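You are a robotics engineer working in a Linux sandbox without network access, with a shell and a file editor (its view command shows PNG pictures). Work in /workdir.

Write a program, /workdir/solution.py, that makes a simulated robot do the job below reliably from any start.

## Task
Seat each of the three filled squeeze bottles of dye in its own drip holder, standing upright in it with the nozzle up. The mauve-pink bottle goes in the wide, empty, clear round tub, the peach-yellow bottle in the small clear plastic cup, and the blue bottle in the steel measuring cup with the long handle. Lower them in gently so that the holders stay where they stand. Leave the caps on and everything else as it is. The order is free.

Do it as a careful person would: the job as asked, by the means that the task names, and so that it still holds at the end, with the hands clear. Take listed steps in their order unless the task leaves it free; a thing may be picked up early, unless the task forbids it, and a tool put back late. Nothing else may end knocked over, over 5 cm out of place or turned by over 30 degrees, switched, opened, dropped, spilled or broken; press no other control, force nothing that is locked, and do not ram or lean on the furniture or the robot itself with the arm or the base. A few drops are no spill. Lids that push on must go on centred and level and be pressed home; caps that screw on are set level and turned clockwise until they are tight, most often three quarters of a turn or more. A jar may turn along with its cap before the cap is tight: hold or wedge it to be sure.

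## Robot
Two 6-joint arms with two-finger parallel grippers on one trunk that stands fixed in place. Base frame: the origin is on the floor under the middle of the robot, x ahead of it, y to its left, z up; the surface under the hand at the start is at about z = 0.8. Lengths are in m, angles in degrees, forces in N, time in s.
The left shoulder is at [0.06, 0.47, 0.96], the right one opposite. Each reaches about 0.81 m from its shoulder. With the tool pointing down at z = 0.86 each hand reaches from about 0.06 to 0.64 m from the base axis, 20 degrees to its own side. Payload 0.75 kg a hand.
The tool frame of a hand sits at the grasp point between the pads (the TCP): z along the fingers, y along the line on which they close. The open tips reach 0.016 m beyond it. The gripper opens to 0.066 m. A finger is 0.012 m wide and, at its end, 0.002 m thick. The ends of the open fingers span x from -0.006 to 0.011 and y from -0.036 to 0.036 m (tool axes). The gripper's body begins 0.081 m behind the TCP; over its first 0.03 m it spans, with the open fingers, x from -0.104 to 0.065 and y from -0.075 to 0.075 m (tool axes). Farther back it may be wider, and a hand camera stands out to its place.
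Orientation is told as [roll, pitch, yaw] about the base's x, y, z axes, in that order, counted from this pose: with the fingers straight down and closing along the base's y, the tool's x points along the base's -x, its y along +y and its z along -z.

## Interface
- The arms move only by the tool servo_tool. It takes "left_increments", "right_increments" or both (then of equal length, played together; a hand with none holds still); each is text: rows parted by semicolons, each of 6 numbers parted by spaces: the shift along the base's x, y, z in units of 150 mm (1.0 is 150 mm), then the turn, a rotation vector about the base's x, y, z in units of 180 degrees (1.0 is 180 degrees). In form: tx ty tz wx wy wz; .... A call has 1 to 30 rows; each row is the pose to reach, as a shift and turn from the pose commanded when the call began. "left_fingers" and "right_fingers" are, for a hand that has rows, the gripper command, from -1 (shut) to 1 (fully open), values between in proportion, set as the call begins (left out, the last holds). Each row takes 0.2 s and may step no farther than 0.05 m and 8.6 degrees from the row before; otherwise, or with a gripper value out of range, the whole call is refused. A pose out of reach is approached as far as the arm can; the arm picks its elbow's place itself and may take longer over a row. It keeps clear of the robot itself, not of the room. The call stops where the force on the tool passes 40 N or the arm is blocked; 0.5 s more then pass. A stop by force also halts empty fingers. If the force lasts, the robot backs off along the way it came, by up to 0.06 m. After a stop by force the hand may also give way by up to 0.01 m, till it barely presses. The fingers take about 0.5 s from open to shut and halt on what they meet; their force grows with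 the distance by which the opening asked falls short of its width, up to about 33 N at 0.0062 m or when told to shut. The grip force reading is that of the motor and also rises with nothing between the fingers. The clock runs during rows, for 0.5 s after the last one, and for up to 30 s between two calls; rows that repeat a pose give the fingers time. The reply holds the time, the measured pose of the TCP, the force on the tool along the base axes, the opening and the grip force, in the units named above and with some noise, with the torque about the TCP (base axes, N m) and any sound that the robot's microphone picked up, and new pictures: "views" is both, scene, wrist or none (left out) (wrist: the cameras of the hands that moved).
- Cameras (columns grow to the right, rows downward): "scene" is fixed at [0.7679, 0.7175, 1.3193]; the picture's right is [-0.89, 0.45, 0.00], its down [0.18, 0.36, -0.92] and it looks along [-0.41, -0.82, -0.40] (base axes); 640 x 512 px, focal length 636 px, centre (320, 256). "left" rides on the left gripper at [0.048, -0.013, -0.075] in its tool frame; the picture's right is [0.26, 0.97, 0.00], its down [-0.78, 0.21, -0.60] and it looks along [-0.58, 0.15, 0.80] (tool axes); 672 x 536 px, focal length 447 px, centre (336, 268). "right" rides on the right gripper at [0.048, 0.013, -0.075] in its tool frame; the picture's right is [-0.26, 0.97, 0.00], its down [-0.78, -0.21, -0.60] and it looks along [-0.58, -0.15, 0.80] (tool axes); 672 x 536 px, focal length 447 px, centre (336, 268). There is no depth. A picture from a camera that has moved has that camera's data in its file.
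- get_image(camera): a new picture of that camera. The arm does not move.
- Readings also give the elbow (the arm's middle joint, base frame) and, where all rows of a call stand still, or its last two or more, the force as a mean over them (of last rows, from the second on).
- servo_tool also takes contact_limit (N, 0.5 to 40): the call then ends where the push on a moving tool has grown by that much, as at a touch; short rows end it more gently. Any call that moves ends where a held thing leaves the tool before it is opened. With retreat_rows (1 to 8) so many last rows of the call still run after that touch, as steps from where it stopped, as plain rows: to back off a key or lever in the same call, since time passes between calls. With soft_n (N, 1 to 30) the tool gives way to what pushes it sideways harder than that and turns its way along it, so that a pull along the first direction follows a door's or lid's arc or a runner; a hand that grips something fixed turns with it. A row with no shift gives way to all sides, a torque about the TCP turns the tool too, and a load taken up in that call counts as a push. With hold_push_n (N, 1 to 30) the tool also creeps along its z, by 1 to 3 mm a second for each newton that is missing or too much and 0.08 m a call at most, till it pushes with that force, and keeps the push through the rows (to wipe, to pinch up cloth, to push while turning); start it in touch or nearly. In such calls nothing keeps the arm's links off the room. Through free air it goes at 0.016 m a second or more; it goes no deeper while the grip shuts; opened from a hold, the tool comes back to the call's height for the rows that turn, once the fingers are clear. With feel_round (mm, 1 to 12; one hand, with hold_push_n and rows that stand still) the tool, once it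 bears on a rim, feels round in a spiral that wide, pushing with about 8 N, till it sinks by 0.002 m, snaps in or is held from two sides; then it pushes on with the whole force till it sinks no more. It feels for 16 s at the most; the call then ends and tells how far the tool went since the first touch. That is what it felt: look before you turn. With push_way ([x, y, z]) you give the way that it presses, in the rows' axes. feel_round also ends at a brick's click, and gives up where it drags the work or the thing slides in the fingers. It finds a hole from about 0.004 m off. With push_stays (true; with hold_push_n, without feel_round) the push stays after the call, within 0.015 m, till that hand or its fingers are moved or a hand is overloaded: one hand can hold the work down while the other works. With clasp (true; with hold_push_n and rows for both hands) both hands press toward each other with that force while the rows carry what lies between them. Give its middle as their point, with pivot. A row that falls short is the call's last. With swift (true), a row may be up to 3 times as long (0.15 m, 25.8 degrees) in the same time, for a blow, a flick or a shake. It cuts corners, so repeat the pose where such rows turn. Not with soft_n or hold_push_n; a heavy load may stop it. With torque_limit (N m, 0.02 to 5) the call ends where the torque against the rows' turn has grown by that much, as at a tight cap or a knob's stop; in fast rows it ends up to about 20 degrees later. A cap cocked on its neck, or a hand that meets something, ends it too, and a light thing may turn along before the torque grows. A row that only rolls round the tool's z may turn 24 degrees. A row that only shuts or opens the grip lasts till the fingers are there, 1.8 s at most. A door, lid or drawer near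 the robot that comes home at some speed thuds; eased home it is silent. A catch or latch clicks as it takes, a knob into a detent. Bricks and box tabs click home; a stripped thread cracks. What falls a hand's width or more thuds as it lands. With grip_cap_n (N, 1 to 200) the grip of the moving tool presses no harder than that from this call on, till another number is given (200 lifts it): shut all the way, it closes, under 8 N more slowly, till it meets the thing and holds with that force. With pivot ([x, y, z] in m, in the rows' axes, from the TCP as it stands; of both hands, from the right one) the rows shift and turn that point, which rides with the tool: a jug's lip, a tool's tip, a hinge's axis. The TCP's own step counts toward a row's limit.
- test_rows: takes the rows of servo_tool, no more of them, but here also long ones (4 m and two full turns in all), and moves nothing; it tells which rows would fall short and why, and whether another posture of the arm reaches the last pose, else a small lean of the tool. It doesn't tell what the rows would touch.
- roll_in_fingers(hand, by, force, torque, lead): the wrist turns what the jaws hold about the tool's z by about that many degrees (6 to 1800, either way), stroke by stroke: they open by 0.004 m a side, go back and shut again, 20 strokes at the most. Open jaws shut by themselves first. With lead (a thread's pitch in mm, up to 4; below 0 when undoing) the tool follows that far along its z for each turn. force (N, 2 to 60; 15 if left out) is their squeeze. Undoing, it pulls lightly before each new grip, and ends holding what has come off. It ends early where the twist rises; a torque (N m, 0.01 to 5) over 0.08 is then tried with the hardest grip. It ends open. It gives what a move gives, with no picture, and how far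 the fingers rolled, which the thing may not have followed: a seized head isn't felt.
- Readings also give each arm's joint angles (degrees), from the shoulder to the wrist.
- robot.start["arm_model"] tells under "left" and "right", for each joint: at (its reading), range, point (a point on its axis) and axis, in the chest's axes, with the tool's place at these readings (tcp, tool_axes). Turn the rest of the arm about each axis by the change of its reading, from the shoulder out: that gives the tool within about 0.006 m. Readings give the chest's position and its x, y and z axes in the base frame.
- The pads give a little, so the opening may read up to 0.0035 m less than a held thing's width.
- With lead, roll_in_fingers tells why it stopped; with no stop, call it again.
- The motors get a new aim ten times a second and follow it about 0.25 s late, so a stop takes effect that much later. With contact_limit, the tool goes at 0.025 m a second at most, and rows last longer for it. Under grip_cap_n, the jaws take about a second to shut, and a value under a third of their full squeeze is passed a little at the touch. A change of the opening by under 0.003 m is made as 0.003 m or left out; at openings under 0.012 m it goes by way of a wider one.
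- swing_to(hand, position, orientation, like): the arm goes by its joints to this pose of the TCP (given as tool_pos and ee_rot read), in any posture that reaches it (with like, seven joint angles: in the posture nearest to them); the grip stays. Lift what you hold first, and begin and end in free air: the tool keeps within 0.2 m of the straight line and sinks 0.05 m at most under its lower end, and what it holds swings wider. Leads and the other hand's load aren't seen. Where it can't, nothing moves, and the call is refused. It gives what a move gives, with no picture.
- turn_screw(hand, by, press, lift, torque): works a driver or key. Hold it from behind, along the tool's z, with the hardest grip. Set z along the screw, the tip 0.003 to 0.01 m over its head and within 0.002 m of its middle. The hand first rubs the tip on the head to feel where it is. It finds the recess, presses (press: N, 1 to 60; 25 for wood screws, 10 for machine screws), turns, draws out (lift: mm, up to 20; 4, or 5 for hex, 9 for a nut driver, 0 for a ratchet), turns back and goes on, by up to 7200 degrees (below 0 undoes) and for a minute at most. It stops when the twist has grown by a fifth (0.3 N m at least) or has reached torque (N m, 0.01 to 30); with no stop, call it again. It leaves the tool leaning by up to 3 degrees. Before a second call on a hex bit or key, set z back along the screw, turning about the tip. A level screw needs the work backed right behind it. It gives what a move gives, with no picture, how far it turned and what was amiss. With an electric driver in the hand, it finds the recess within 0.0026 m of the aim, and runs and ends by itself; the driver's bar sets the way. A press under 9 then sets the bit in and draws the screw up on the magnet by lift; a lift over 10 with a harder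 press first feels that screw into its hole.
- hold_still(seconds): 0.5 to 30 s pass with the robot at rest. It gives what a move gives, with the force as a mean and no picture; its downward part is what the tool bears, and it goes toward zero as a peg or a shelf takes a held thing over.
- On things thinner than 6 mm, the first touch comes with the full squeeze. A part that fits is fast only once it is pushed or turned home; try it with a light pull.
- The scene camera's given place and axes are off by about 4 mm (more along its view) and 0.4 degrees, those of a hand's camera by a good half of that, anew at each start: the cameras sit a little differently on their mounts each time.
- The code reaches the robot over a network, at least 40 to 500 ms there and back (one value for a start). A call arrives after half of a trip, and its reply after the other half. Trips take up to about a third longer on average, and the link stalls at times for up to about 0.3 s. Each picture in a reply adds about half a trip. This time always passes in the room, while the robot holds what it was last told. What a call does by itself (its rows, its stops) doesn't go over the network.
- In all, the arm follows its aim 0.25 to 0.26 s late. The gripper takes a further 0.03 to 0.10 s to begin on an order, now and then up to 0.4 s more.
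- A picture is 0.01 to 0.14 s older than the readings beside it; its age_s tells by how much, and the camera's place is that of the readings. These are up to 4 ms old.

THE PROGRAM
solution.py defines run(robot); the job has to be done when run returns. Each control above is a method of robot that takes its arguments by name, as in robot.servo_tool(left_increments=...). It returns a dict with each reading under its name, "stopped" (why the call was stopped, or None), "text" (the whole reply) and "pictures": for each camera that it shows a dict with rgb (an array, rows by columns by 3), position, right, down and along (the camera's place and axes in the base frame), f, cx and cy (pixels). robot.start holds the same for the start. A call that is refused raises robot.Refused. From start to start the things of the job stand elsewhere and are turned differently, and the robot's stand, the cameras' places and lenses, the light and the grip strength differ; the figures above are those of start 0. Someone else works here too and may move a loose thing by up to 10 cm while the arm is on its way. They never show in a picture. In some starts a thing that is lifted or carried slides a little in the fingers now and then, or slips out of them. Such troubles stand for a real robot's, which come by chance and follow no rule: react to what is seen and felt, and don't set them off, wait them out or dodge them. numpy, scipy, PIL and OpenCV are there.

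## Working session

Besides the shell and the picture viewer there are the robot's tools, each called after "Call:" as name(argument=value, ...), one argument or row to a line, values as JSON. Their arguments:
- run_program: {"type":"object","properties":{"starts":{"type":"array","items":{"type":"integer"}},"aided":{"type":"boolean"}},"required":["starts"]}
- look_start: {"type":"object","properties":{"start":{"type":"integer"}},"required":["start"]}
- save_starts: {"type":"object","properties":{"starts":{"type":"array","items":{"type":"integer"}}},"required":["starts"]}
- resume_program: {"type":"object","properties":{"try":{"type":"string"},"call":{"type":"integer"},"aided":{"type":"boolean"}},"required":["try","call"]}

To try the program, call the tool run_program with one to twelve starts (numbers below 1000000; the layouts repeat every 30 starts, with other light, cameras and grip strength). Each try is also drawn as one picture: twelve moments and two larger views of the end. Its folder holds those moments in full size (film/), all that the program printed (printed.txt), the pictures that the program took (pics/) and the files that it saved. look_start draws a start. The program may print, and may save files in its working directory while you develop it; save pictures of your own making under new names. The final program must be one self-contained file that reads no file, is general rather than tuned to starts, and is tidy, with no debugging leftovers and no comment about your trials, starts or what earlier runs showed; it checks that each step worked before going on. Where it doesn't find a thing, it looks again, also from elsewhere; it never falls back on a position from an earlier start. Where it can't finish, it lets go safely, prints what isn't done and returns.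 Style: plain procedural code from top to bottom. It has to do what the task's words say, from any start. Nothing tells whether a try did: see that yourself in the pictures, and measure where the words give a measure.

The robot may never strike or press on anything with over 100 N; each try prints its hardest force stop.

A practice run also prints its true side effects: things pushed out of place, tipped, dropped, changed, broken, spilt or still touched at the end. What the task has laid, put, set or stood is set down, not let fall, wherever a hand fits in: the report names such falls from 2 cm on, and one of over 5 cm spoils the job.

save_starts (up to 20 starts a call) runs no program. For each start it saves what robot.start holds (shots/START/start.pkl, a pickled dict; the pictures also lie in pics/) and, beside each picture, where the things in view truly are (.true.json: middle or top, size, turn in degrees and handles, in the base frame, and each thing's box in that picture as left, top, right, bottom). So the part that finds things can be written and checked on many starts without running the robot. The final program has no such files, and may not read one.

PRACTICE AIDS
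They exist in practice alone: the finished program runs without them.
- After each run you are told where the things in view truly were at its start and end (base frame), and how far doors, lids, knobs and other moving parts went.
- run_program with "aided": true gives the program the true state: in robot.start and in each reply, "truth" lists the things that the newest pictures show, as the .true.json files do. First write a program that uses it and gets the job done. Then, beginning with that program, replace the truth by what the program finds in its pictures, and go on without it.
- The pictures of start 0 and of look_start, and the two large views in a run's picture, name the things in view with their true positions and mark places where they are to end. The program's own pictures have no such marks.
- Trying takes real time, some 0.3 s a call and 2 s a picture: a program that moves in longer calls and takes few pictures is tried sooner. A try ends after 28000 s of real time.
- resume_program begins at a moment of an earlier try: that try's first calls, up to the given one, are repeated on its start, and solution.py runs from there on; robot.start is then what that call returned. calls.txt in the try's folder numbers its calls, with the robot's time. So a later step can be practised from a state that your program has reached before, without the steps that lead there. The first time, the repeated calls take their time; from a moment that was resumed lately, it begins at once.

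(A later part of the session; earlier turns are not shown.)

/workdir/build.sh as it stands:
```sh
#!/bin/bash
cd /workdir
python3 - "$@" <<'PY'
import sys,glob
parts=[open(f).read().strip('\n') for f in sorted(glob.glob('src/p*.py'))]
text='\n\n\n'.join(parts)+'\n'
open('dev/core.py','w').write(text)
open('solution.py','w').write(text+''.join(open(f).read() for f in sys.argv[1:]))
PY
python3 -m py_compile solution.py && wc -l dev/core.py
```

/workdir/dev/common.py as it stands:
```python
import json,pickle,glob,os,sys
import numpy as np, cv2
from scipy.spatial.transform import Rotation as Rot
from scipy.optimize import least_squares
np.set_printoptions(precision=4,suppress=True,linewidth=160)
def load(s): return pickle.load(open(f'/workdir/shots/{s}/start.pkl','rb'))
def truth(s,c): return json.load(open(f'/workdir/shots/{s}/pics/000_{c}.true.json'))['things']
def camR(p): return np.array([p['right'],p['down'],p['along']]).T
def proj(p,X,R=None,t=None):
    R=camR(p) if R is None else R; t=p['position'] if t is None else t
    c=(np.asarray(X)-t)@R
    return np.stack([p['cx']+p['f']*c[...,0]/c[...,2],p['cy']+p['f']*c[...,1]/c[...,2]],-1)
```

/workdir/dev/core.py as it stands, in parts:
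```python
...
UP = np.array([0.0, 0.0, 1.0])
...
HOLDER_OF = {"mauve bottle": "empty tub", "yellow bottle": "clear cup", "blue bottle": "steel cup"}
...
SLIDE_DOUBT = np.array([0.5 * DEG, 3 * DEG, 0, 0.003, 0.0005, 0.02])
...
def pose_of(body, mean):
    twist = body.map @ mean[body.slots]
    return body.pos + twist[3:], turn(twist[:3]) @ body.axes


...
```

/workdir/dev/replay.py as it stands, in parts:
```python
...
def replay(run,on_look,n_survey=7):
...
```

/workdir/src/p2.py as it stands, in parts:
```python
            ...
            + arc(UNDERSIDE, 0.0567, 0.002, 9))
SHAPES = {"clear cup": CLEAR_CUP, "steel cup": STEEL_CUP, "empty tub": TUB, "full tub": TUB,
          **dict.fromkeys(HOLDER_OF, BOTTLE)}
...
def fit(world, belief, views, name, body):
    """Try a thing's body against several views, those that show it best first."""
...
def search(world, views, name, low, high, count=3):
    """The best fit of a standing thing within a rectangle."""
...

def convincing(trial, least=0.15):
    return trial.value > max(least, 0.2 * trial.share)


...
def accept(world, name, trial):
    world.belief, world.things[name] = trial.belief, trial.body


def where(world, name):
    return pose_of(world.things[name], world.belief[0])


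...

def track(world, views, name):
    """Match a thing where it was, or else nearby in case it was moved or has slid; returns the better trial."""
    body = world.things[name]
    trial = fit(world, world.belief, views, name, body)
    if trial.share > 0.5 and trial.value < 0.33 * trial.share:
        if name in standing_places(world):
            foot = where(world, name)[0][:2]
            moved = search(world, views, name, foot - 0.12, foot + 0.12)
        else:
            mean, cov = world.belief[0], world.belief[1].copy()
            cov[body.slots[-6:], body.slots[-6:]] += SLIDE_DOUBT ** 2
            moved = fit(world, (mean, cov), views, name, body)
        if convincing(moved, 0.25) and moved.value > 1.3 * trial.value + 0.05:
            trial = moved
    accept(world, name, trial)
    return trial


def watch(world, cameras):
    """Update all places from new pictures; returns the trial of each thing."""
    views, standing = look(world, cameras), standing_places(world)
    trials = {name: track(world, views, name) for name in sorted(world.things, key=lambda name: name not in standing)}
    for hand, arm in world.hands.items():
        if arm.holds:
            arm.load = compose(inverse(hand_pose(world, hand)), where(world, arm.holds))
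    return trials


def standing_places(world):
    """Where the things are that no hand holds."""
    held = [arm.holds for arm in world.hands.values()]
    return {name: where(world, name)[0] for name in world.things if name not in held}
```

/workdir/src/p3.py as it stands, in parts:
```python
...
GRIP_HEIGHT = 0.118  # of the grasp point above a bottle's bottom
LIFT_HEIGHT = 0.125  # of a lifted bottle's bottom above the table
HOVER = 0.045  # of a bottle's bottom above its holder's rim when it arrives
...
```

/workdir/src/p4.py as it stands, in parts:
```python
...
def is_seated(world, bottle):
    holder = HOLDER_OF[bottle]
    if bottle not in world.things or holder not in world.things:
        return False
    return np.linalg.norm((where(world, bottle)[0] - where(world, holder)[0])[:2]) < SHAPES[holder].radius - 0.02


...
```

```bash
cd /workdir && grep -E "^ look (9|10|11|12|13|29|30|31|32|33|34|40|41|42) " runs/015_start102/diag.txt | cut -c1-260; ls runs/015_start102 | head -80 | tr '\n' ' '; cat dev/dbg1.py dev/replay.py dev/held_all.sh dev/slides.py
```

```text
 look 9 call 78 t167 ls: clear 0.29/1.0(-6,8,1) steel 0.80/2.0(-6,8,0) yello 0.59/1.0(-4,7,0) mauve 0.86/1.6(-6,8,0) blue  0.74/1.5(-5,6,-1) empty 0.09/0.7(-6,7,0) full  0.14/0.4(-3,7,1)
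 look 10 call 85 t181 rs: clear 0.29/1.0(-5,9,1) steel 0.48/1.2(-5,8,0) yello 0.60/1.0(-4,7,0) blue  0.57/1.2(-5,6,-1) empty 0.51/1.7(-5,7,0) full  0.15/0.4(-3,8,1) mauve 0.51/0.9(-6,8,0)
 look 11 call 90 t188 rs: clear 0.30/1.0(-5,9,1) steel 0.48/1.0(-5,8,0) yello 0.61/1.0(-4,8,0) blue  0.57/1.2(-5,6,-1) empty 0.54/1.7(-5,7,0) full  0.15/0.4(-3,8,1) mauve 0.05/0.4(-4,9,37)
 look 12 call 95 t196 rs: clear 0.28/1.0(-5,9,1) steel 0.47/1.0(-5,8,0) yello 0.61/1.0(-4,8,0) blue  0.54/1.1(-5,6,-1) empty 0.46/1.7(-5,7,0) full  0.14/0.4(-3,8,1) mauve 0.54/1.4(-6,7,1)
 look 13 call 98 t199 rs: clear 0.29/1.0(-5,9,1) steel 0.47/1.0(-5,8,0) yello 0.61/1.0(-4,8,0) blue  0.55/1.1(-5,6,-1) empty 0.49/1.6(-5,7,0) full  0.14/0.4(-3,8,1) mauve 0.57/1.3(-6,6,0)
 look 29 call 201 t337 rls: clear 0.58/1.6(-6,8,1) steel 0.88/2.0(-6,8,0) yello 1.03/1.9(-6,9,-2) mauve 0.17/0.4(-6,7,-1) blue  0.87/1.8(-5,6,-1) empty 0.09/0.7(-6,6,0) full  0.15/0.4(-4,7,1)
 look 30 call 206 t352 s: clear 0.34/1.0(-14,115,0)*NEW* steel 0.48/1.0(-6,8,0) yello 0.43/0.9(-6,9,-2) mauve 0.29/0.6(-6,7,-1) blue  0.47/1.0(-5,6,-1) empty 0.07/0.7(-6,6,0) full  0.15/0.4(-4,7,1)
 look 31 call 210 t362 rs: clear 0.35/1.8(-14,114,0) steel 0.88/1.8(-6,8,0) yello 0.48/0.9(-6,9,-2) mauve 0.29/0.6(-7,7,-1) blue  0.74/1.6(-5,6,-1) empty 0.10/0.7(-6,6,0) full  0.16/0.4(-4,7,1)
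 look 32 call 215 t368 rs: clear 0.36/1.6(-14,115,0) steel 0.91/1.8(-6,8,0) yello 0.48/0.9(-6,9,-2) mauve 0.25/0.5(-7,7,0) blue  0.73/1.6(-5,6,-1) empty 0.10/0.6(-6,6,0) full  0.16/0.4(-4,7,1)
 look 33 call 222 t384 ls: clear 0.37/1.2(-6,8,0)*NEW* steel 0.87/2.0(-6,8,0) yello 0.57/1.1(-6,8,-2) mauve 0.00/0.0(-7,7,-1) empty 0.00/0.3(-6,6,0) full  0.16/0.4(-4,7,1) blue  0.42/0.8(-7,7,-2)
 look 34 call 225 t386 ls: clear 0.39/1.2(-6,8,0) steel 0.86/2.0(-6,8,0) yello 0.58/1.1(-6,8,-2) mauve 0.00/0.0(-7,7,-1) empty 0.00/0.3(-6,6,0) full  0.16/0.4(-4,7,1) blue  0.42/0.8(-7,8,-2)
 look 40 call 257 t446 ls: clear 0.37/1.2(-6,8,0) steel 0.89/2.0(-6,8,0) yello 0.56/1.0(-6,9,-2) mauve 0.38/0.9(-6,8,-1) empty 0.01/0.3(-6,7,0) full  0.16/0.4(-4,8,1) blue  0.52/1.2(-7,8,-1)
 look 41 call 261 t452 ls: clear 0.26/0.9(-7,9,0) steel 0.88/2.0(-6,9,0) yello 0.55/1.0(-7,9,-2) mauve 0.18/0.5(-7,8,0) blue  0.43/1.2(-8,8,-1) empty 0.26/0.8(-7,7,0)*NEW* full  0.16/0.4(-4,8,1)
 look 42 call 268 t460 rls: clear 0.36/1.1(-7,9,0) steel 0.89/2.0(-6,9,0) yello 0.77/1.4(-7,9,-2) mauve 0.47/1.1(-7,9,0) blue  0.80/1.7(-7,8,-1) empty 0.24/0.9(-7,7,0) full  0.16/0.4(-4,8,1)
calls.pkl calls.txt diag.txt film film.png look01_left.jpg look01_scene.jpg look02_left.jpg look02_scene.jpg look03_right.jpg look03_scene.jpg look04_right.jpg look04_scene.jpg look05_right.jpg look05_scene.jpg look06_left.jpg look06_right.jpg look06_scene.jpg look07_scene.jpg look08_left.jpg look08_scene.jpg look09_left.jpg look09_scene.jpg look10_right.jpg look10_scene.jpg look11_right.jpg look11_scene.jpg look12_right.jpg look12_scene.jpg look13_right.jpg look13_scene.jpg look14_right.jpg look14_scene.jpg look15_right.jpg look15_scene.jpg look16_right.jpg look16_scene.jpg look17_right.jpg look17_scene.jpg look18_left.jpg look18_right.jpg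 look18_scene.jpg look19_scene.jpg look20_right.jpg look20_scene.jpg look21_right.jpg look21_scene.jpg look22_left.jpg look22_scene.jpg look23_left.jpg look23_scene.jpg look24_left.jpg look24_scene.jpg look25_left.jpg look25_scene.jpg look26_left.jpg look26_scene.jpg look27_left.jpg look27_scene.jpg look28_left.jpg look28_scene.jpg look29_left.jpg look29_right.jpg look29_scene.jpg look30_scene.jpg look31_right.jpg look31_scene.jpg look32_right.jpg look32_scene.jpg look33_left.jpg look33_scene.jpg look34_left.jpg look34_scene.jpg look35_left.jpg look35_scene.jpg look36_left.jpg look36_right.jpg look36_scene.jpg look37_scene.jpg look38_right.jpg from replay import *
import core
run,call=sys.argv[1],int(sys.argv[2])
LOG=load_run(run)
orig=core.take_readings
import replay as rp
class Stop(Exception): pass
def tr(w,r):
    orig(w,r); tr.w=w
    if r is rp._LOG[call+1][2]: raise Stop
rp.take_readings=tr
rp._LOG=LOG; rp.load_run=lambda run: LOG
try: replay(run,lambda *a:None)
except Stop: pass
w=tr.w; orig(w,LOG[call][2]); w.robot=None
pickle.dump(w,open('/workdir/view/world.pkl','wb'))
"""Perception-only replay of a recorded try: yields the world and the views at each look."""
import sys,pickle,glob,os,time
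sys.path.insert(0,'/workdir/dev')
from common import *
import core
from core import *
from surv import TN,draw
def truths(tr):
    out={}
    for t in tr:
        if t['name'] in TN:
            c=np.array(t['centre'],float)
            if t['name']=='measuring cup': c[:2]-=0.042*np.array([np.cos(np.radians(t['yaw'])),np.sin(np.radians(t['yaw']))])
            out[TN[t['name']]]=(c,t.get('tilt',0))
    return out
def pictures_of(run):
    fs=sorted(glob.glob(f'/workdir/runs/{run}/pics/*.png'))
    return fs
def load_run(run):
    LOG=pickle.load(open(f'/workdir/runs/{run}/calls.pkl','rb')); fs=pictures_of(run)
    rgb=lambda f: cv2.imread(f)[...,::-1].copy()
    for f in fs[:3]: LOG[0][2]['pictures'][f.split('_')[-1][:-4]]['rgb']=rgb(f)
    ims=[r for n,kw,r in LOG if n=='get_image']
    assert len(ims)==len(fs)-3,(len(ims),len(fs))
    for r,f in zip(ims,fs[3:]): r['pictures'][f.split('_')[-1][:-4]]['rgb']=rgb(f)
    return LOG
def replay(run,on_look,n_survey=7):
    LOG=load_run(run); w=new_world(Record(start=LOG[0][2])); views=make_views(w,LOG[0][2]['pictures']); i=1; looks=0; T={}
    while i<len(LOG):
        n,kw,r=LOG[i]; take_readings(w,r); i+=1
        if n=='hold_still':
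            pics={}
            while i<len(LOG) and LOG[i][0]=='get_image':
                pics.update(LOG[i][2]['pictures']); T.update(truths(LOG[i][2].get('truth') or [])); i+=1
            for hand,arm in w.hands.items():
                if arm.holds and not has_bottle(arm): release(w,hand)
            v=make_views(w,pics); looks+=1
            if looks<=n_survey:
                views+=v
                if looks==n_survey: find_missing(w,views); [name_by_colour(w,views,[n for n in SHAPES if SHAPES[n] is f]) for f in (BOTTLE,TUB)]; on_look(w,views,None,T,i)
                continue
            standing=standing_places(w)
            trials={name:track(w,v,name) for name in sorted(w.things,key=lambda name:name not in standing)}
            for hand,arm in w.hands.items():
                if arm.holds: arm.load=compose(inverse(hand_pose(w,hand)),where(w,arm.holds))
            if on_look(w,v,trials,T,i)=='stop': return w
        for hand,arm in w.hands.items():
            if kw.get(hand+'_fingers',1)<0.5 and has_bottle(arm):
                tool=hand_pose(w,hand); b=min(HOLDER_OF,key=lambda b:np.linalg.norm(where(w,b)[0][:2]-tool[0][:2]))
                foot,axes=compose(inverse(tool),where(w,b)); spine,across=unit(axes[:,2]*[1,0,1]),np.array([0.,1,0])
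                arm.grip=foot*[1,0,1],np.c_[np.cross(across,spine),across,spine]; arm.holds,arm.load,arm.slide=b,arm.grip,None
            if kw.get(hand+'_fingers')==1 and arm.holds:
                release(w,hand)
    return w
#!/bin/bash
cd /workdir/dev; export OMP_NUM_THREADS=1 OPENBLAS_NUM_THREADS=1
tag=$1; shift; runs=($@); n=${#runs[@]}; rm -f ../view/held_${tag}_*.pkl
python3 held.py ${tag}_a ${runs[@]:0:n/2} & python3 held.py ${tag}_b ${runs[@]:n/2}; wait
python3 held_s.py $tag
import sys,re,glob
for f in sorted(glob.glob(f'/workdir/runs/{sys.argv[1]}_start*/diag.txt'),key=lambda f:int(re.search(r'start(\d+)',f).group(1))):
    print(f.split('/')[3],end=' ')
    for l in open(f):
        if l.startswith('PLAN'): print('\n    ',l[5:14].strip("('"),end=' ')
        m=re.search(r'slide \[(\S+) (\S+)\] \[(\S+) (\S+) (\S+)\]',l)
        if m: print('%.0f(%.0f°)'%(float(m[5]),float(m[2])) if abs(float(m[2]))>3 else '%.0f'%float(m[5]),end=' ')
    print()
```

```bash
cd /workdir && python3 - <<'E'
import cv2,numpy as np
r='runs/015_start102/'
ims=[cv2.imread(r+f) for f in ('look11_right.jpg','look11_scene.jpg','look30_scene.jpg','look10_right.jpg')]
ims=[cv2.resize(i,(672,536)) for i in ims]
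cv2.imwrite('view/a.png',np.vstack([np.hstack(ims[:2]),np.hstack(ims[2:])]))
import glob,re
n=0
for f in sorted(glob.glob('runs/01[0-5]_start*/diag.txt')):
    for l in open(f):
        for m in re.finditer(r'(\w+) +(\S+)/(\S+)\((\S+?),(\S+?),(\S+?)\)\*NEW\*',l):
            print(f.split('/')[1],l.split(':')[0],m.group(0))
E
```

```text
010_start40  look 3 call 38 t84 rs empty 0.81/1.7(6,-2,0)*NEW*
011_start40  look 3 call 38 t85 rs empty 0.68/1.9(7,-1,0)*NEW*
011_start40  look 6 call 52 t99 lrs mauve 0.68/1.2(9,0,0)*NEW*
012_start93  look 14 call 104 t186 lrs mauve 1.13/2.2(-5,-1,0)*NEW*
012_start98  look 16 call 109 t179 lrs steel 0.94/2.5(0,5,0)*NEW*
012_start99  look 3 call 41 t92 rs empty 0.55/1.5(1,3,0)*NEW*
014_start70  look 3 call 39 t94 rs empty 0.75/1.4(2,-5,0)*NEW*
015_start102  look 30 call 206 t352 s clear 0.34/1.0(-14,115,0)*NEW*
015_start102  look 33 call 222 t384 ls clear 0.37/1.2(-6,8,0)*NEW*
015_start102  look 41 call 261 t452 ls empty 0.26/0.8(-7,7,0)*NEW*
```

View /workdir/view/a.png

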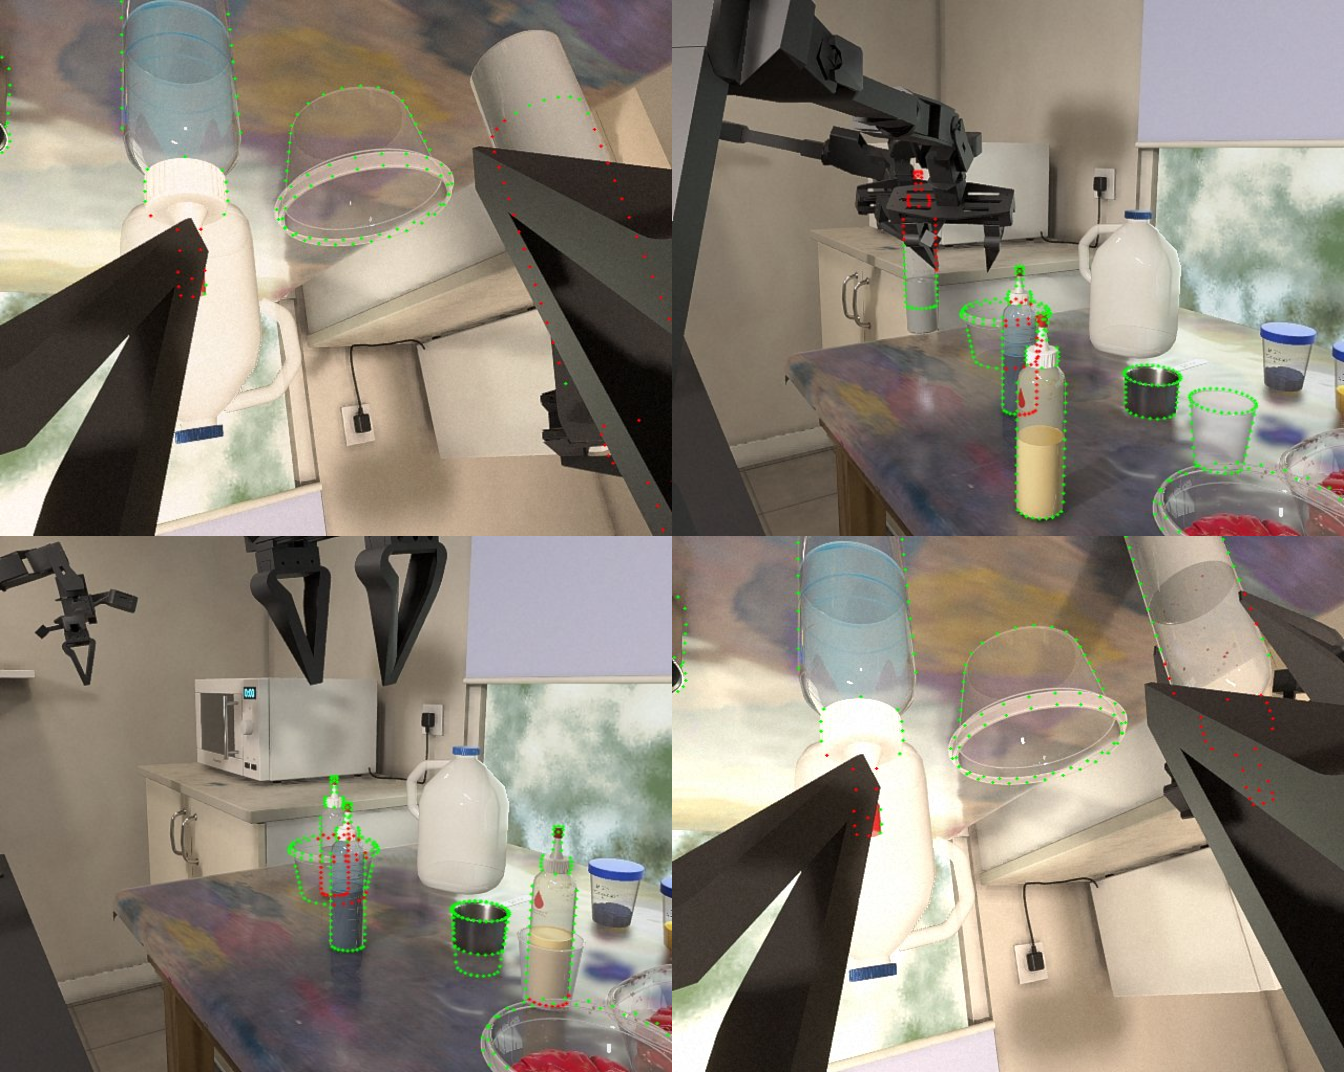

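```bash
cd /workdir && python3 - <<'E'
import glob,re,numpy as np
rows=[]
for f in sorted(glob.glob('runs/01[0-5]_start*/diag.txt')):
    g0=None
    for l in open(f):
        m=re.match(r' take -> True call \d+ gaps \[(\S+), (\S+)\]',l)
        if m: g0=min(float(m[1]),float(m[2]))
        m=re.search(r'held: rel \[\S+ \S+ (\S+)\].*slide \[\S+ \S+\] \[\S+ \S+ (\S+)\] gap (\S+) TRUE rel \[\S+ \S+ (\S+)\]',l)
        if m: rows.append((float(m[2])+float(m[4])-float(m[1]),1000*(float(m[3])-g0),float(m[4])-float(m[1]),f.split('/')[1]))
a=np.array([r[:3] for r in rows])
for lo,hi in ((-60,-36),(-36,-32),(-32,-28),(-28,-24),(-24,-18),(-18,-10),(-10,-5),(-5,10)):
    s=a[(a[:,0]>=lo)&(a[:,0]<hi)]
    if len(s): print(lo,hi,len(s),'dgap min/med/max %.1f %.1f %.1f'%(s[:,1].min(),np.median(s[:,1]),s[:,1].max()))
print([r for r in rows if abs(r[2])>7])
E
cat > dev/refind.py <<'E'
from replay import *
import replay as rp, core
out=[]
def tr(world, views, name):
    body = world.things[name]
    trial = fit(world, world.belief, views, name, body); old=trial
    if trial.share > 0.25 and trial.value < 0.33 * trial.share:
        held=name not in standing_places(world)
        if not held:
            foot = where(world, name)[0][:2]
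            moved = search(world, views, name, foot - 0.12, foot + 0.12)
        else:
            mean, cov = world.belief[0], world.belief[1].copy()
            cov[body.slots[-6:], body.slots[-6:]] += SLIDE_DOUBT ** 2
            moved = fit(world, (mean, cov), views, name, body)
        a,b=pose_of(body,trial.belief[0])[0],pose_of(moved.body,moved.belief[0])[0]
        took=trial.share>0.5 and convincing(moved, 0.25) and moved.value > 1.3 * trial.value + 0.05
        pend.append(dict(name=name,held=held,ov=trial.value,os=trial.share,mv=moved.value,ms=moved.share,mc=len(moved.cameras),a=a,b=b,took=took,nv=len(views),
             seated=any(is_seated(world,bo) for bo,ho in HOLDER_OF.items() if name in (bo,ho))))
        if took: trial = moved
    accept(world, name, trial)
    return trial
rp.track=tr
for run in sys.argv[2:]:
    pend=[]
    def on(w,v,trials,T,i):
        for p in pend:
            if p['name'] in T:
                h={'empty tub':0.046,'full tub':0.046,'clear cup':0.04,'steel cup':0.026}.get(p['name'],0.085)
                p.update(run=run,call=i,ea=p['a']+h*UP-T[p['name']][0],eb=p['b']+h*UP-T[p['name']][0]); out.append(p)
        pend.clear()
    try: replay(run,on)
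    except Exception as e: print(run,'failed',repr(e))
pickle.dump(out,open(f'/workdir/view/refind_{sys.argv[1]}.pkl','wb'))
E
cd dev; export OMP_NUM_THREADS=1 OPENBLAS_NUM_THREADS=1
runs=($(cd ../runs; ls -d 010_* 011_* 013_* 014_* 015_*)); n=${#runs[@]}; echo $n
(python3 refind.py a ${runs[@]:0:n/2} & python3 refind.py b ${runs[@]:n/2}; wait) 2>&1 | tail
```

```text
-60 -36 26 dgap min/med/max -15.2 -2.6 -0.8
-36 -32 14 dgap min/med/max -3.3 -0.7 0.0
-32 -28 6 dgap min/med/max -1.3 -0.4 0.0
-28 -24 34 dgap min/med/max -2.4 -0.9 0.0
-24 -18 14 dgap min/med/max -0.9 0.0 0.3
-18 -10 3 dgap min/med/max -0.2 -0.2 -0.2
-10 -5 17 dgap min/med/max -0.2 0.0 0.0
-5 10 1320 dgap min/med/max -2.1 0.0 0.0
[(-60.3, -15.1, -16.5, '010_start40'), (-28.799999999999997, -0.1999999999999988, -25.0, '011_start49'), (-35.5, 0.0, -35.5, '014_start69'), (-37.400000000000006, -3.299999999999997, -37.5, '015_start102'), (-24.299999999999997, -2.3999999999999995, -21.200000000000003, '015_start103')]
52
Still running in the background as job /tmp/bash_jobs.1000/57bdc72af0a5 (pid 5998).
```

```bash
cd /workdir && tail -5 /tmp/bash_jobs.1000/57bdc72af0a5/stdout | cut -c1-200; python3 - <<'E'
import pickle,numpy as np
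o=pickle.load(open('view/refind_a.pkl','rb'))+pickle.load(open('view/refind_b.pkl','rb'))
print(len(o),sum(p['held'] for p in o))
def show(p): print('%s c%d %-13s nv%d seated%d old %.2f/%.2f new %.2f/%.2f cams%d ea %s eb %s took%d'%(p['run'],p['call'],p['name'],p['nv'],p['seated'],p['ov'],p['os'],p['mv'],p['ms'],p['mc'],np.round(p['ea']*1000).astype(int),np.round(p['eb']*1000).astype(int),p['took']))
print('--- standing: truly off')
for p in o:
    if not p['held'] and np.linalg.norm(p['ea'][:2])>0.018: show(p)
print('--- standing: false candidates, strongest')
f=[p for p in o if not p['held'] and np.linalg.norm(p['ea'][:2])<0.018 and np.linalg.norm((p['a']-p['b'])[:2])>0.012]
print(len(f))
for p in sorted(f,key=lambda p:-(p['mv']-max(0.25,0.2*p['ms'],1.3*p['ov']+0.05)))[:16]: show(p)
print('--- held: truly off')
for p in o:
    if p['held'] and abs(p['ea'][2])>0.007: show(p)
print('--- held: false candidates')
f=[p for p in o if p['held'] and abs(p['ea'][2])<0.007 and abs(p['eb'][2])>0.007]
print(len(f))
for p in sorted(f,key=lambda p:-(p['mv']-1.3*p['ov']))[:14]: show(p)
E
```

```text
-18 -10 3 dgap min/med/max -0.2 -0.2 -0.2
-10 -5 17 dgap min/med/max -0.2 0.0 0.0
-5 10 1320 dgap min/med/max -2.1 0.0 0.0
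[(-60.3, -15.1, -16.5, '010_start40'), (-28.799999999999997, -0.1999999999999988, -25.0, '011_start49'), (-35.5, 0.0, -35.5, '014_start69'), (-37.400000000000006, -3.299999999999997, -37.5, '015_start
52
1433 31
--- standing: truly off
010_start40 c39 empty tub     nv2 seated0 old -0.27/1.90 new 0.80/1.66 cams2 ea [90 -1  0] eb [ 5 -3  0] took1
010_start40 c167 yellow bottle nv2 seated1 old -0.12/0.91 new 0.02/0.81 cams0 ea [212 -22  -2] eb [269 -64   0] took0
010_start40 c174 yellow bottle nv3 seated1 old -0.16/1.57 new 0.05/1.67 cams0 ea [212 -22  -2] eb [272 -76   0] took0
010_start40 c179 yellow bottle nv1 seated1 old -0.10/0.64 new 0.01/0.72 cams0 ea [212 -22  -2] eb [ 221 -121    0] took0
010_start40 c183 yellow bottle nv2 seated1 old -0.15/1.21 new 0.14/1.73 cams1 ea [211 -23  -2] eb [ 236 -111   -1] took0
010_start40 c188 yellow bottle nv2 seated1 old -0.12/1.18 new 0.02/1.67 cams0 ea [211 -23  -2] eb [220 -92   0] took0
010_start40 c236 yellow bottle nv3 seated0 old -0.00/2.00 new 0.02/0.52 cams0 ea [191 -85   1] eb [304   9  -4] took0
010_start40 c257 yellow bottle nv2 seated0 old -0.01/1.00 new 0.00/0.00 cams0 ea [191 -85   1] eb [308  32  -4] took0
010_start40 c262 yellow bottle nv2 seated0 old -0.02/1.00 new 0.00/0.00 cams0 ea [191 -85   1] eb [308  32  -4] took0
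010_start40 c267 yellow bottle nv2 seated0 old -0.01/0.97 new 0.00/0.00 cams0 ea [191 -85   1] eb [308  32  -4] took0
010_start40 c273 yellow bottle nv2 seated0 old -0.01/1.00 new 0.00/0.00 cams0 ea [191 -85   1] eb [ 137 -199   -4] took0
010_start40 c279 yellow bottle nv2 seated0 old -0.02/0.97 new 0.01/0.25 cams0 ea [191 -85   1] eb [ 110 -205   -4] took0
010_start40 c284 yellow bottle nv2 seated0 old -0.04/0.97 new 0.00/0.00 cams0 ea [191 -85   1] eb [308  32  -4] took0
010_start40 c290 yellow bottle nv2 seated0 old -0.01/0.97 new 0.07/0.33 cams1 ea [191 -85   1] eb [  83 -191   -4] took0
010_start40 c297 yellow bottle nv3 seated0 old -0.01/0.97 new 0.15/0.28 cams1 ea [191 -85   1] eb [302  -1  -4] took0
011_start40 c39 empty tub     nv2 seated0 old -0.18/1.70 new 0.67/1.94 cams2 ea [-50 -49   0] eb [ 7 -4  0] took1
014_start70 c40 empty tub     nv2 seated0 old -0.15/1.59 new 0.74/1.41 cams2 ea [15 69  0] eb [ 4 -3  0] took1
015_start102 c211 clear cup     nv2 seated0 old 0.35/1.83 new 0.34/1.81 cams1 ea [-13 115   0] eb [-14 114   0] took0
015_start102 c216 clear cup     nv2 seated0 old 0.35/1.57 new 0.36/1.57 cams1 ea [-13 115   0] eb [-13 115   0] took0
015_start102 c223 clear cup     nv2 seated0 old 0.22/1.60 new 0.38/1.21 cams2 ea [-13 115   0] eb [-6  8  0] took1
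--- standing: false candidates, strongest
111
015_start102 c207 clear cup     nv1 seated1 old 0.17/0.87 new 0.34/1.00 cams1 ea [-6  8  1] eb [-13 115   0] took1
015_start102 c274 clear cup     nv1 seated1 old 0.25/0.87 new 0.36/1.00 cams1 ea [-6  9  0] eb [-14 114   0] took0
015_start102 c242 clear cup     nv1 seated1 old 0.26/0.87 new 0.34/1.00 cams1 ea [-5  9  0] eb [-14 114   0] took0
015_start102 c251 clear cup     nv2 seated1 old 0.26/0.87 new 0.34/1.77 cams1 ea [-5  9  0] eb [-13 116   0] took0
010_start36 c125 blue bottle   nv2 seated0 old 0.09/0.43 new 0.20/0.75 cams2 ea [ 4 -9  0] eb [41  3  0] took0
014_start70 c66 steel cup     nv2 seated0 old 0.16/0.78 new 0.19/0.69 cams1 ea [ 4 -3  0] eb [ -7 -13   0] took0
015_start102 c141 clear cup     nv1 seated0 old 0.28/1.00 new 0.35/1.00 cams1 ea [-6  9  1] eb [-14 114   0] took0
015_start102 c70 clear cup     nv1 seated0 old 0.28/1.00 new 0.35/1.00 cams1 ea [-5  8  1] eb [-14 114   0] took0
014_start70 c96 steel cup     nv1 seated0 old 0.15/0.69 new 0.18/0.63 cams1 ea [ 4 -2  0] eb [ -7 -13   0] took0
015_start102 c115 clear cup     nv2 seated0 old 0.28/1.00 new 0.34/1.00 cams1 ea [-5  9  1] eb [-14 114   0] took0
015_start102 c42 clear cup     nv2 seated0 old 0.28/1.00 new 0.34/1.00 cams1 ea [-5  8  1] eb [-14 113   0] took0
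015_start102 c96 clear cup     nv2 seated0 old 0.28/1.00 new 0.35/1.00 cams1 ea [-5  9  1] eb [-14 115   0] took0
015_start102 c86 clear cup     nv2 seated0 old 0.29/1.00 new 0.34/1.00 cams1 ea [-6  8  1] eb [-14 114   0] took0
010_start36 c134 blue bottle   nv2 seated0 old 0.08/0.43 new 0.17/1.00 cams1 ea [ 4 -9  0] eb [  88 -129    0] took0
015_start102 c129 clear cup     nv2 seated0 old 0.29/1.00 new 0.34/1.00 cams1 ea [-5  9  1] eb [-12 116   0] took0
015_start102 c47 clear cup     nv2 seated0 old 0.29/1.00 new 0.34/1.00 cams1 ea [-5  8  1] eb [-13 114   0] took0
--- held: truly off
010_start40 c110 yellow bottle nv2 seated0 old 0.13/0.93 new 0.62/0.99 cams1 ea [ 0  0 40] eb [ 1  0 -2] took1
010_start42 c203 blue bottle   nv2 seated0 old 0.04/0.96 new 0.49/0.96 cams1 ea [-5  8 31] eb [-1  5  1] took1
010_start45 c116 yellow bottle nv2 seated0 old 0.23/1.30 new 0.78/1.34 cams2 ea [ 5 -1 40] eb [6 0 0] took1
010_start46 c43 mauve bottle  nv2 seated0 old 0.10/0.66 new 0.35/0.81 cams1 ea [ 4  5 16] eb [ 3  5 -1] took1
011_start49 c44 mauve bottle  nv2 seated0 old 0.16/0.55 new 0.26/0.54 cams1 ea [ 0  1 24] eb [-1  1  1] took0
011_start63 c199 blue bottle   nv2 seated0 old 0.08/0.97 new 0.47/0.94 cams1 ea [-6 -3 23] eb [-5 -4  0] took1
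013_start96 c217 blue bottle   nv2 seated0 old -0.01/0.96 new 0.44/0.97 cams1 ea [ 4 -1 22] eb [7 0 1] took1
013_start97 c218 blue bottle   nv2 seated0 old 0.05/0.57 new 0.51/1.06 cams2 ea [ 5  3 31] eb [4 4 2] took1
014_start69 c177 blue bottle   nv2 seated1 old 0.13/1.85 new 0.83/1.87 cams2 ea [-1  0 35] eb [ 1 -1  0] took1
014_start76 c44 mauve bottle  nv2 seated0 old 0.10/0.94 new 0.47/0.97 cams1 ea [ 4  2 36] eb [2 4 1] took1
014_start76 c88 mauve bottle  nv2 seated0 old 0.11/0.94 new 0.51/0.94 cams1 ea [ 5  3 21] eb [ 4  3 -1] took1
014_start96 c44 mauve bottle  nv2 seated0 old -0.01/0.90 new 0.36/0.90 cams1 ea [ 6 -3 24] eb [ 7 -3  0] took1
015_start102 c47 mauve bottle  nv2 seated0 old 0.09/1.51 new 0.65/1.49 cams2 ea [-5  8 36] eb [-6  5 -1] took1
015_start102 c91 mauve bottle  nv2 seated0 old 0.05/0.36 new 0.20/0.49 cams1 ea [-4  9 37] eb [-5  8 -2] took0
015_start102 c96 mauve bottle  nv2 seated1 old 0.02/1.67 new 0.55/1.34 cams2 ea [-7 11 37] eb [-2  3  1] took1
015_start103 c44 mauve bottle  nv2 seated0 old 0.05/0.42 new 0.17/0.49 cams1 ea [ 1 -5 21] eb [ 0 -9 -2] took0
015_start103 c48 mauve bottle  nv2 seated1 old 0.19/1.09 new 0.56/1.40 cams2 ea [ 5  0 22] eb [6 0 1] took1
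--- held: false candidates
1
010_start40 c204 yellow bottle nv2 seated0 old 0.01/1.28 new -0.07/1.28 cams1 ea [191 -81  -3] eb [182 -82  48] took0
```

```bash
cd /workdir && cp -r src src_v3 && python3 - <<'E'
p='src/p2.py'; s=open(p).read()
a=s.index('def track(world'); b=s.index('def watch(world')
new='''def track(world, views, name):
    """Match a thing where it was, or else nearby in case it was moved or has slid; returns the better trial.

    While a standing thing still shows in its old place, it takes two cameras to find it in a new one.
    """
    body, stands = world.things[name], name in standing_places(world)
    trial = fit(world, world.belief, views, name, body)
    if trial.share > (0.5 if stands else 0.0) and trial.value < 0.33 * trial.share:
        if stands:
            foot = where(world, name)[0][:2]
            moved = search(world, views, name, foot - 0.12, foot + 0.12)
            believed = convincing(moved, 0.25) and (len(moved.cameras) > 1 or not trial.cameras)
        else:
            mean, cov = world.belief[0], world.belief[1].copy()
            cov[body.slots[-6:], body.slots[-6:]] += SLIDE_DOUBT ** 2
            moved = fit(world, (mean, cov), views, name, body)
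            believed = convincing(moved, 0.15)
        if believed and moved.value > 1.3 * trial.value + 0.05:
            trial = moved
    accept(world, name, trial)
    return trial


'''
s=s[:a]+new+s[b:]
s=s.replace('def convincing(trial, least=0.15):','def convincing(trial, least):')
open(p,'w').write(s)
E
grep -n "convincing(" src/*.py; ./build.sh dev/wrap.py; awk 'length>120' dev/core.py; cat dev/held.py dev/held_s.py; grep -B3 -A3 "slide \[.*-3[0-9]\.[0-9]\]" runs/014_start69/diag.txt | head -12 | cut -c1-250
```

```text
src/p2.py:323:def convincing(trial, least):
src/p2.py:468:            believed = convincing(moved, 0.25) and (len(moved.cameras) > 1 or not trial.cameras)
src/p2.py:473:            believed = convincing(moved, 0.15)
src/p4.py:119:            if convincing(trials[-1], 0.45):
1342 dev/core.py
"""Errors of the held bottle relative to its holder, over replays.  usage: held.py TAG RUN..."""
import sys,pickle
from replay import *
tag=sys.argv[1]; out=[]
for run in sys.argv[2:]:
    k=[0]
    def on(w,v,trials,T,i):
        if trials is None: return
        k[0]+=1
        for h,arm in w.hands.items():
            b=arm.holds
            if b and b in T and HOLDER_OF[b] in T and HOLDER_OF[b] in w.things:
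                ho=HOLDER_OF[b]; p=where(w,b); q=where(w,ho)[0]
                c=p[0]+0.085*p[1][:,2]
                tb,th=T[b],T[ho]
                e=(c-q)-(tb[0]-np.r_[th[0][:2],0.8])
                out.append(dict(run=run,look=k[0],bottle=b,e=e,tilt=np.degrees(np.arccos(min(1,p[1][2,2]))),ttilt=tb[1],z=tb[0][2]-0.885,
                                apart=np.linalg.norm((tb[0]-th[0])[:2]),value=trials[b].value,share=trials[b].share,hvalue=trials[ho].value,hshare=trials[ho].share,slide=w.belief[0][arm.slide].copy()))
        for b,ho in HOLDER_OF.items():
            if b in T and ho in T and b in standing_places(w) and np.linalg.norm((T[b][0]-T[ho][0])[:2])<0.04 and ho in w.things:
                p=where(w,b); q=where(w,ho)[0]
                out.append(dict(run=run,look=k[0],bottle=b,seated=True,e=(p[0]+0.085*p[1][:,2]-q)-(T[b][0]-np.r_[T[ho][0][:2],0.8]),value=trials[b].value,share=trials[b].share,cams=len(v)))
    try: replay(run,on)
    except Exception as ex:
        import traceback; traceback.print_exc(); print('FAILED',run)
pickle.dump(out,open(f'/workdir/view/held_{tag}.pkl','wb'))
import sys,pickle,glob,numpy as np
np.set_printoptions(precision=1,suppress=True,linewidth=160)
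R=[r for f in glob.glob(f'/workdir/view/held_{sys.argv[1]}_*.pkl') for r in pickle.load(open(f,'rb'))]
H=[r for r in R if not r.get('seated') and r['apart']<0.04 and r['z']>-0.002]
rim={'mauve bottle':.092,'yellow bottle':.08,'blue bottle':.052}
for b in rim:
    for nm,sel in (('above',lambda r:r['z']>rim[b]),('inside',lambda r:r['z']<=rim[b])):
        X=[r for r in H if r['bottle']==b and sel(r)]; e=np.array([r['e'] for r in X])*1000; t=np.array([r['tilt']-r['ttilt'] for r in X]); xy=np.hypot(e[:,0],e[:,1])
        print('%-14s %-6s n=%3d xy rms %.1f max %.1f | z mean %.1f sd %.1f max %.1f | tilt rms %.1f max %.1f | value min %.2f med %.2f ratio min %.2f | holder min %.2f'%(b,nm,len(X),np.sqrt((xy**2).mean()),xy.max(),e[:,2].mean(),e[:,2].std(),np.abs(e[:,2]).max(),np.sqrt((t**2).mean()),np.abs(t).max(),min(r['value'] for r in X),np.median([r['value'] for r in X]),min(r['value']/max(r['share'],.01) for r in X),min(r['hvalue'] for r in X)))
for r in sorted(H,key=lambda r:(r['run'],r['look'])):
    if np.hypot(*r['e'][:2])>0.0045 or abs(r['e'][2])>0.005 or abs(r['tilt']-r['ttilt'])>2.5:
        print(r['run'],r['look'],r['bottle'][:5],'z %.0f'%(r['z']*1000),'e',r['e']*1000,'tilt %.1f/%d'%(r['tilt'],r['ttilt']),'%.2f/%.1f'%(r['value'],r['share']),'slide',r['slide'][:2]*57.3,r['slide'][3:]*1000)
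S=[r for r in R if r.get('seated')]
for b in rim:
    X=[r for r in S if r['bottle']==b]; e=np.array([r['e'] for r in X])*1000; xy=np.hypot(e[:,0],e[:,1]); F=[r for r in X if r['cams']==3]
    print('seated',b,len(X),'xy rms %.1f max %.1f'%(np.sqrt((xy**2).mean()),xy.max()),'3-cam value min %.2f ratio min %.2f'%(min(r['value'] for r in F),min(r['value']/max(r['share'],.01) for r in F)))
    held: rel [-203.4 109.3 125.5] tilt [-0.1 -0.0] slide [0.0 0.0] [0.0 0.0 0.0] gap 0.0461 TRUE rel [-202.6 110.8 90.0] tilt 2
 carry -> True call 173 gaps [0.0659, 0.0461]
 look 27 call 176 t252 ls: clear 0.65/1.1(-3,1,1) steel 0.58/2.0(-2,0,0) yello 0.04/0.3(-3,3,-3) mauve 0.20/0.5(-2,-1,0) empty 0.45/0.9(-1,0,0) full  0.13/0.4(-2,1,0) blue  0.83/1.9(-1,-2,-1)
    held: rel [5.5 -0.6 61.7] tilt [-2.0 -0.4] slide [-0.3 -1.8] [0.1 0.1 -36.1] gap 0.0461 TRUE rel [2.4 0.8 62.0] tilt 2
 look 28 call 179 t253 ls: clear 0.67/1.1(-3,1,1) steel 0.64/1.7(-2,0,0) yello 0.04/0.3(-3,3,-3) mauve 0.20/0.5(-2,-1,0) empty 0.45/0.9(-1,0,0) full  0.14/0.4(-2,1,0) blue  0.86/1.9(-2,-2,-1)
    held: rel [6.0 -0.2 62.2] tilt [-2.0 -0.4] slide [-0.3 -1.8] [-0.0 0.0 -36.1] gap 0.0461 TRUE rel [3.4 1.8 63.0] tilt 2
 look 29 call 183 t256 ls: clear 0.62/1.1(-3,1,1) steel 0.59/1.7(-2,0,0) yello 0.04/0.3(-3,3,-3) mauve 0.19/0.5(-2,-1,0) empty 0.45/0.9(-1,0,0) full  0.14/0.4(-2,1,0) blue  0.84/1.9(-1,-2,-1)
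    held: rel [1.1 -0.2 62.2] tilt [-0.3 0.1] slide [-0.3 -1.8] [-0.2 0.0 -35.8] gap 0.0461 TRUE rel [0.4 1.8 63.0] tilt 0
 look 30 call 189 t260 ls: clear 0.60/1.0(-3,1,1) steel 0.59/1.7(-2,0,0) yello 0.00/0.0(-3,3,-3) mauve 0.19/0.5(-2,-1,0) empty 0.45/0.9(-1,0,0) full  0.10/0.3(-2,1,0) blue  0.78/1.6(-1,-2,0)
    held: rel [-0.5 -0.2 38.0] tilt [0.0 0.2] slide [-0.3 -1.8] [-0.2 0.1 -35.8] gap 0.0461 TRUE rel [-0.6 1.8 38.0] tilt 0
 look 31 call 194 t264 ls: clear 0.56/1.0(-3,1,1) steel 0.63/1.7(-2,0,0) yello 0.00/0.0(-3,3,-3) mauve 0.19/0.5(-2,-1,0) empty 0.45/0.9(-1,0,0) full  0.00/0.0(-2,1,0) blue  0.72/1.5(-2,-2,-1)
    held: rel [-0.7 -0.5 18.1] tilt [0.4 0.3] slide [-0.4 -1.6] [-0.0 0.1 -36.4] gap 0.0461 TRUE rel [0.4 1.8 19.0] tilt 0
```

```bash
cd /workdir && cat dev/plan_mc.py; python3 - <<'E'
import glob,re
n=0;z=0;low=0
for f in sorted(glob.glob('runs/01[0-5]_start*/diag.txt')):
    L=open(f).read().split('\n')
    for i,l in enumerate(L):
        if l.startswith(' carry -> True') and L[i-1].startswith('    held'):
            m=re.search(r'(\S+)/(\S+)\(\S+\)$',L[i-2])
            if m: n+=1; z+=float(m[2])==0; low+=0<float(m[2])<=0.5
print(n,z,low)
E
```

```text
"""Planner on synthetic layouts: each thing's place is drawn from the seen layouts, jittered; one thing displaced."""
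from plan_t import *
def ok(T):
    n=list(T); r={k:SHAPES[RN.get(k,k)].radius for k in n}
    return all(np.linalg.norm(T[a]-T[b])>r[a]+r[b]+0.025 for i,a in enumerate(n) for b in n[:i])
def draw_layout(seed,displace):
    g=np.random.default_rng(seed); keys=list(range(len(L)))
    while True:
        base=L[keys[g.integers(len(keys))]]; T={}
        for n in base:
            src=L[keys[g.integers(len(keys))]] if g.random()<0.4 else base
            T[n]=np.array(src.get(n,base[n]))+g.normal(size=2)*(0.025 if 'other' not in n else 0)
        if displace:
            n=[k for k in T if 'other' not in k][g.integers(6)]; a=g.uniform(0,2*np.pi); T[n]=T[n]+g.uniform(.06,.1)*np.array([np.cos(a),np.sin(a)])
        if ok(T): return T
if __name__=='__main__':
    for seed in range(int(sys.argv[1]),int(sys.argv[2])):
        T=draw_layout(seed,seed%2); out,t=show(setup(T)); txt='\n'.join(out)
        if 'NO PLAN' in txt or 'RELAY' in txt or t>25:
            print('seed',seed,'t %.0f'%t,{k[:5]:tuple(np.round(v,2).tolist()) for k,v in T.items() if 'other' not in k}); print(txt,flush=True)
    print('done')
211 12 37
```

```bash
cd /workdir && sed -i 's/^LIFT_HEIGHT = 0.125 /LIFT_HEIGHT = 0.137 /' src/p3.py && ./build.sh dev/wrap.py && cd dev && export OMP_NUM_THREADS=1 OPENBLAS_NUM_THREADS=1 && (python3 plan_mc.py 0 60 > ../view/mc_a.txt & python3 plan_mc.py 60 120 > ../view/mc_b.txt; wait); cat ../view/mc_a.txt ../view/mc_b.txt | cut -c1-220
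```

```text
1342 dev/core.py
done
seed 99 t 6 {'yello': (0.32, -0.2), 'clear': (0.8, -0.2), 'mauve': (0.32, 0.39), 'tub': (0.6, 0.18), 'blue ': (0.35, 0.06), 'steel': (0.49, -0.1)}
  mauve  left   p45 c1.0 | el 117 wr 73 gap 228 | el  66 wr 33 gap 11 | vias 0 el  66 wr 52 gap 35 top 1.06
  blue b right  p45 c0.4 | el  62 wr 43 gap 55 | el  82 wr 40 gap 41 | vias 0 el  62 wr 51 gap 35 top 1.06
  NO PLAN ['yellow bottle']
done
```

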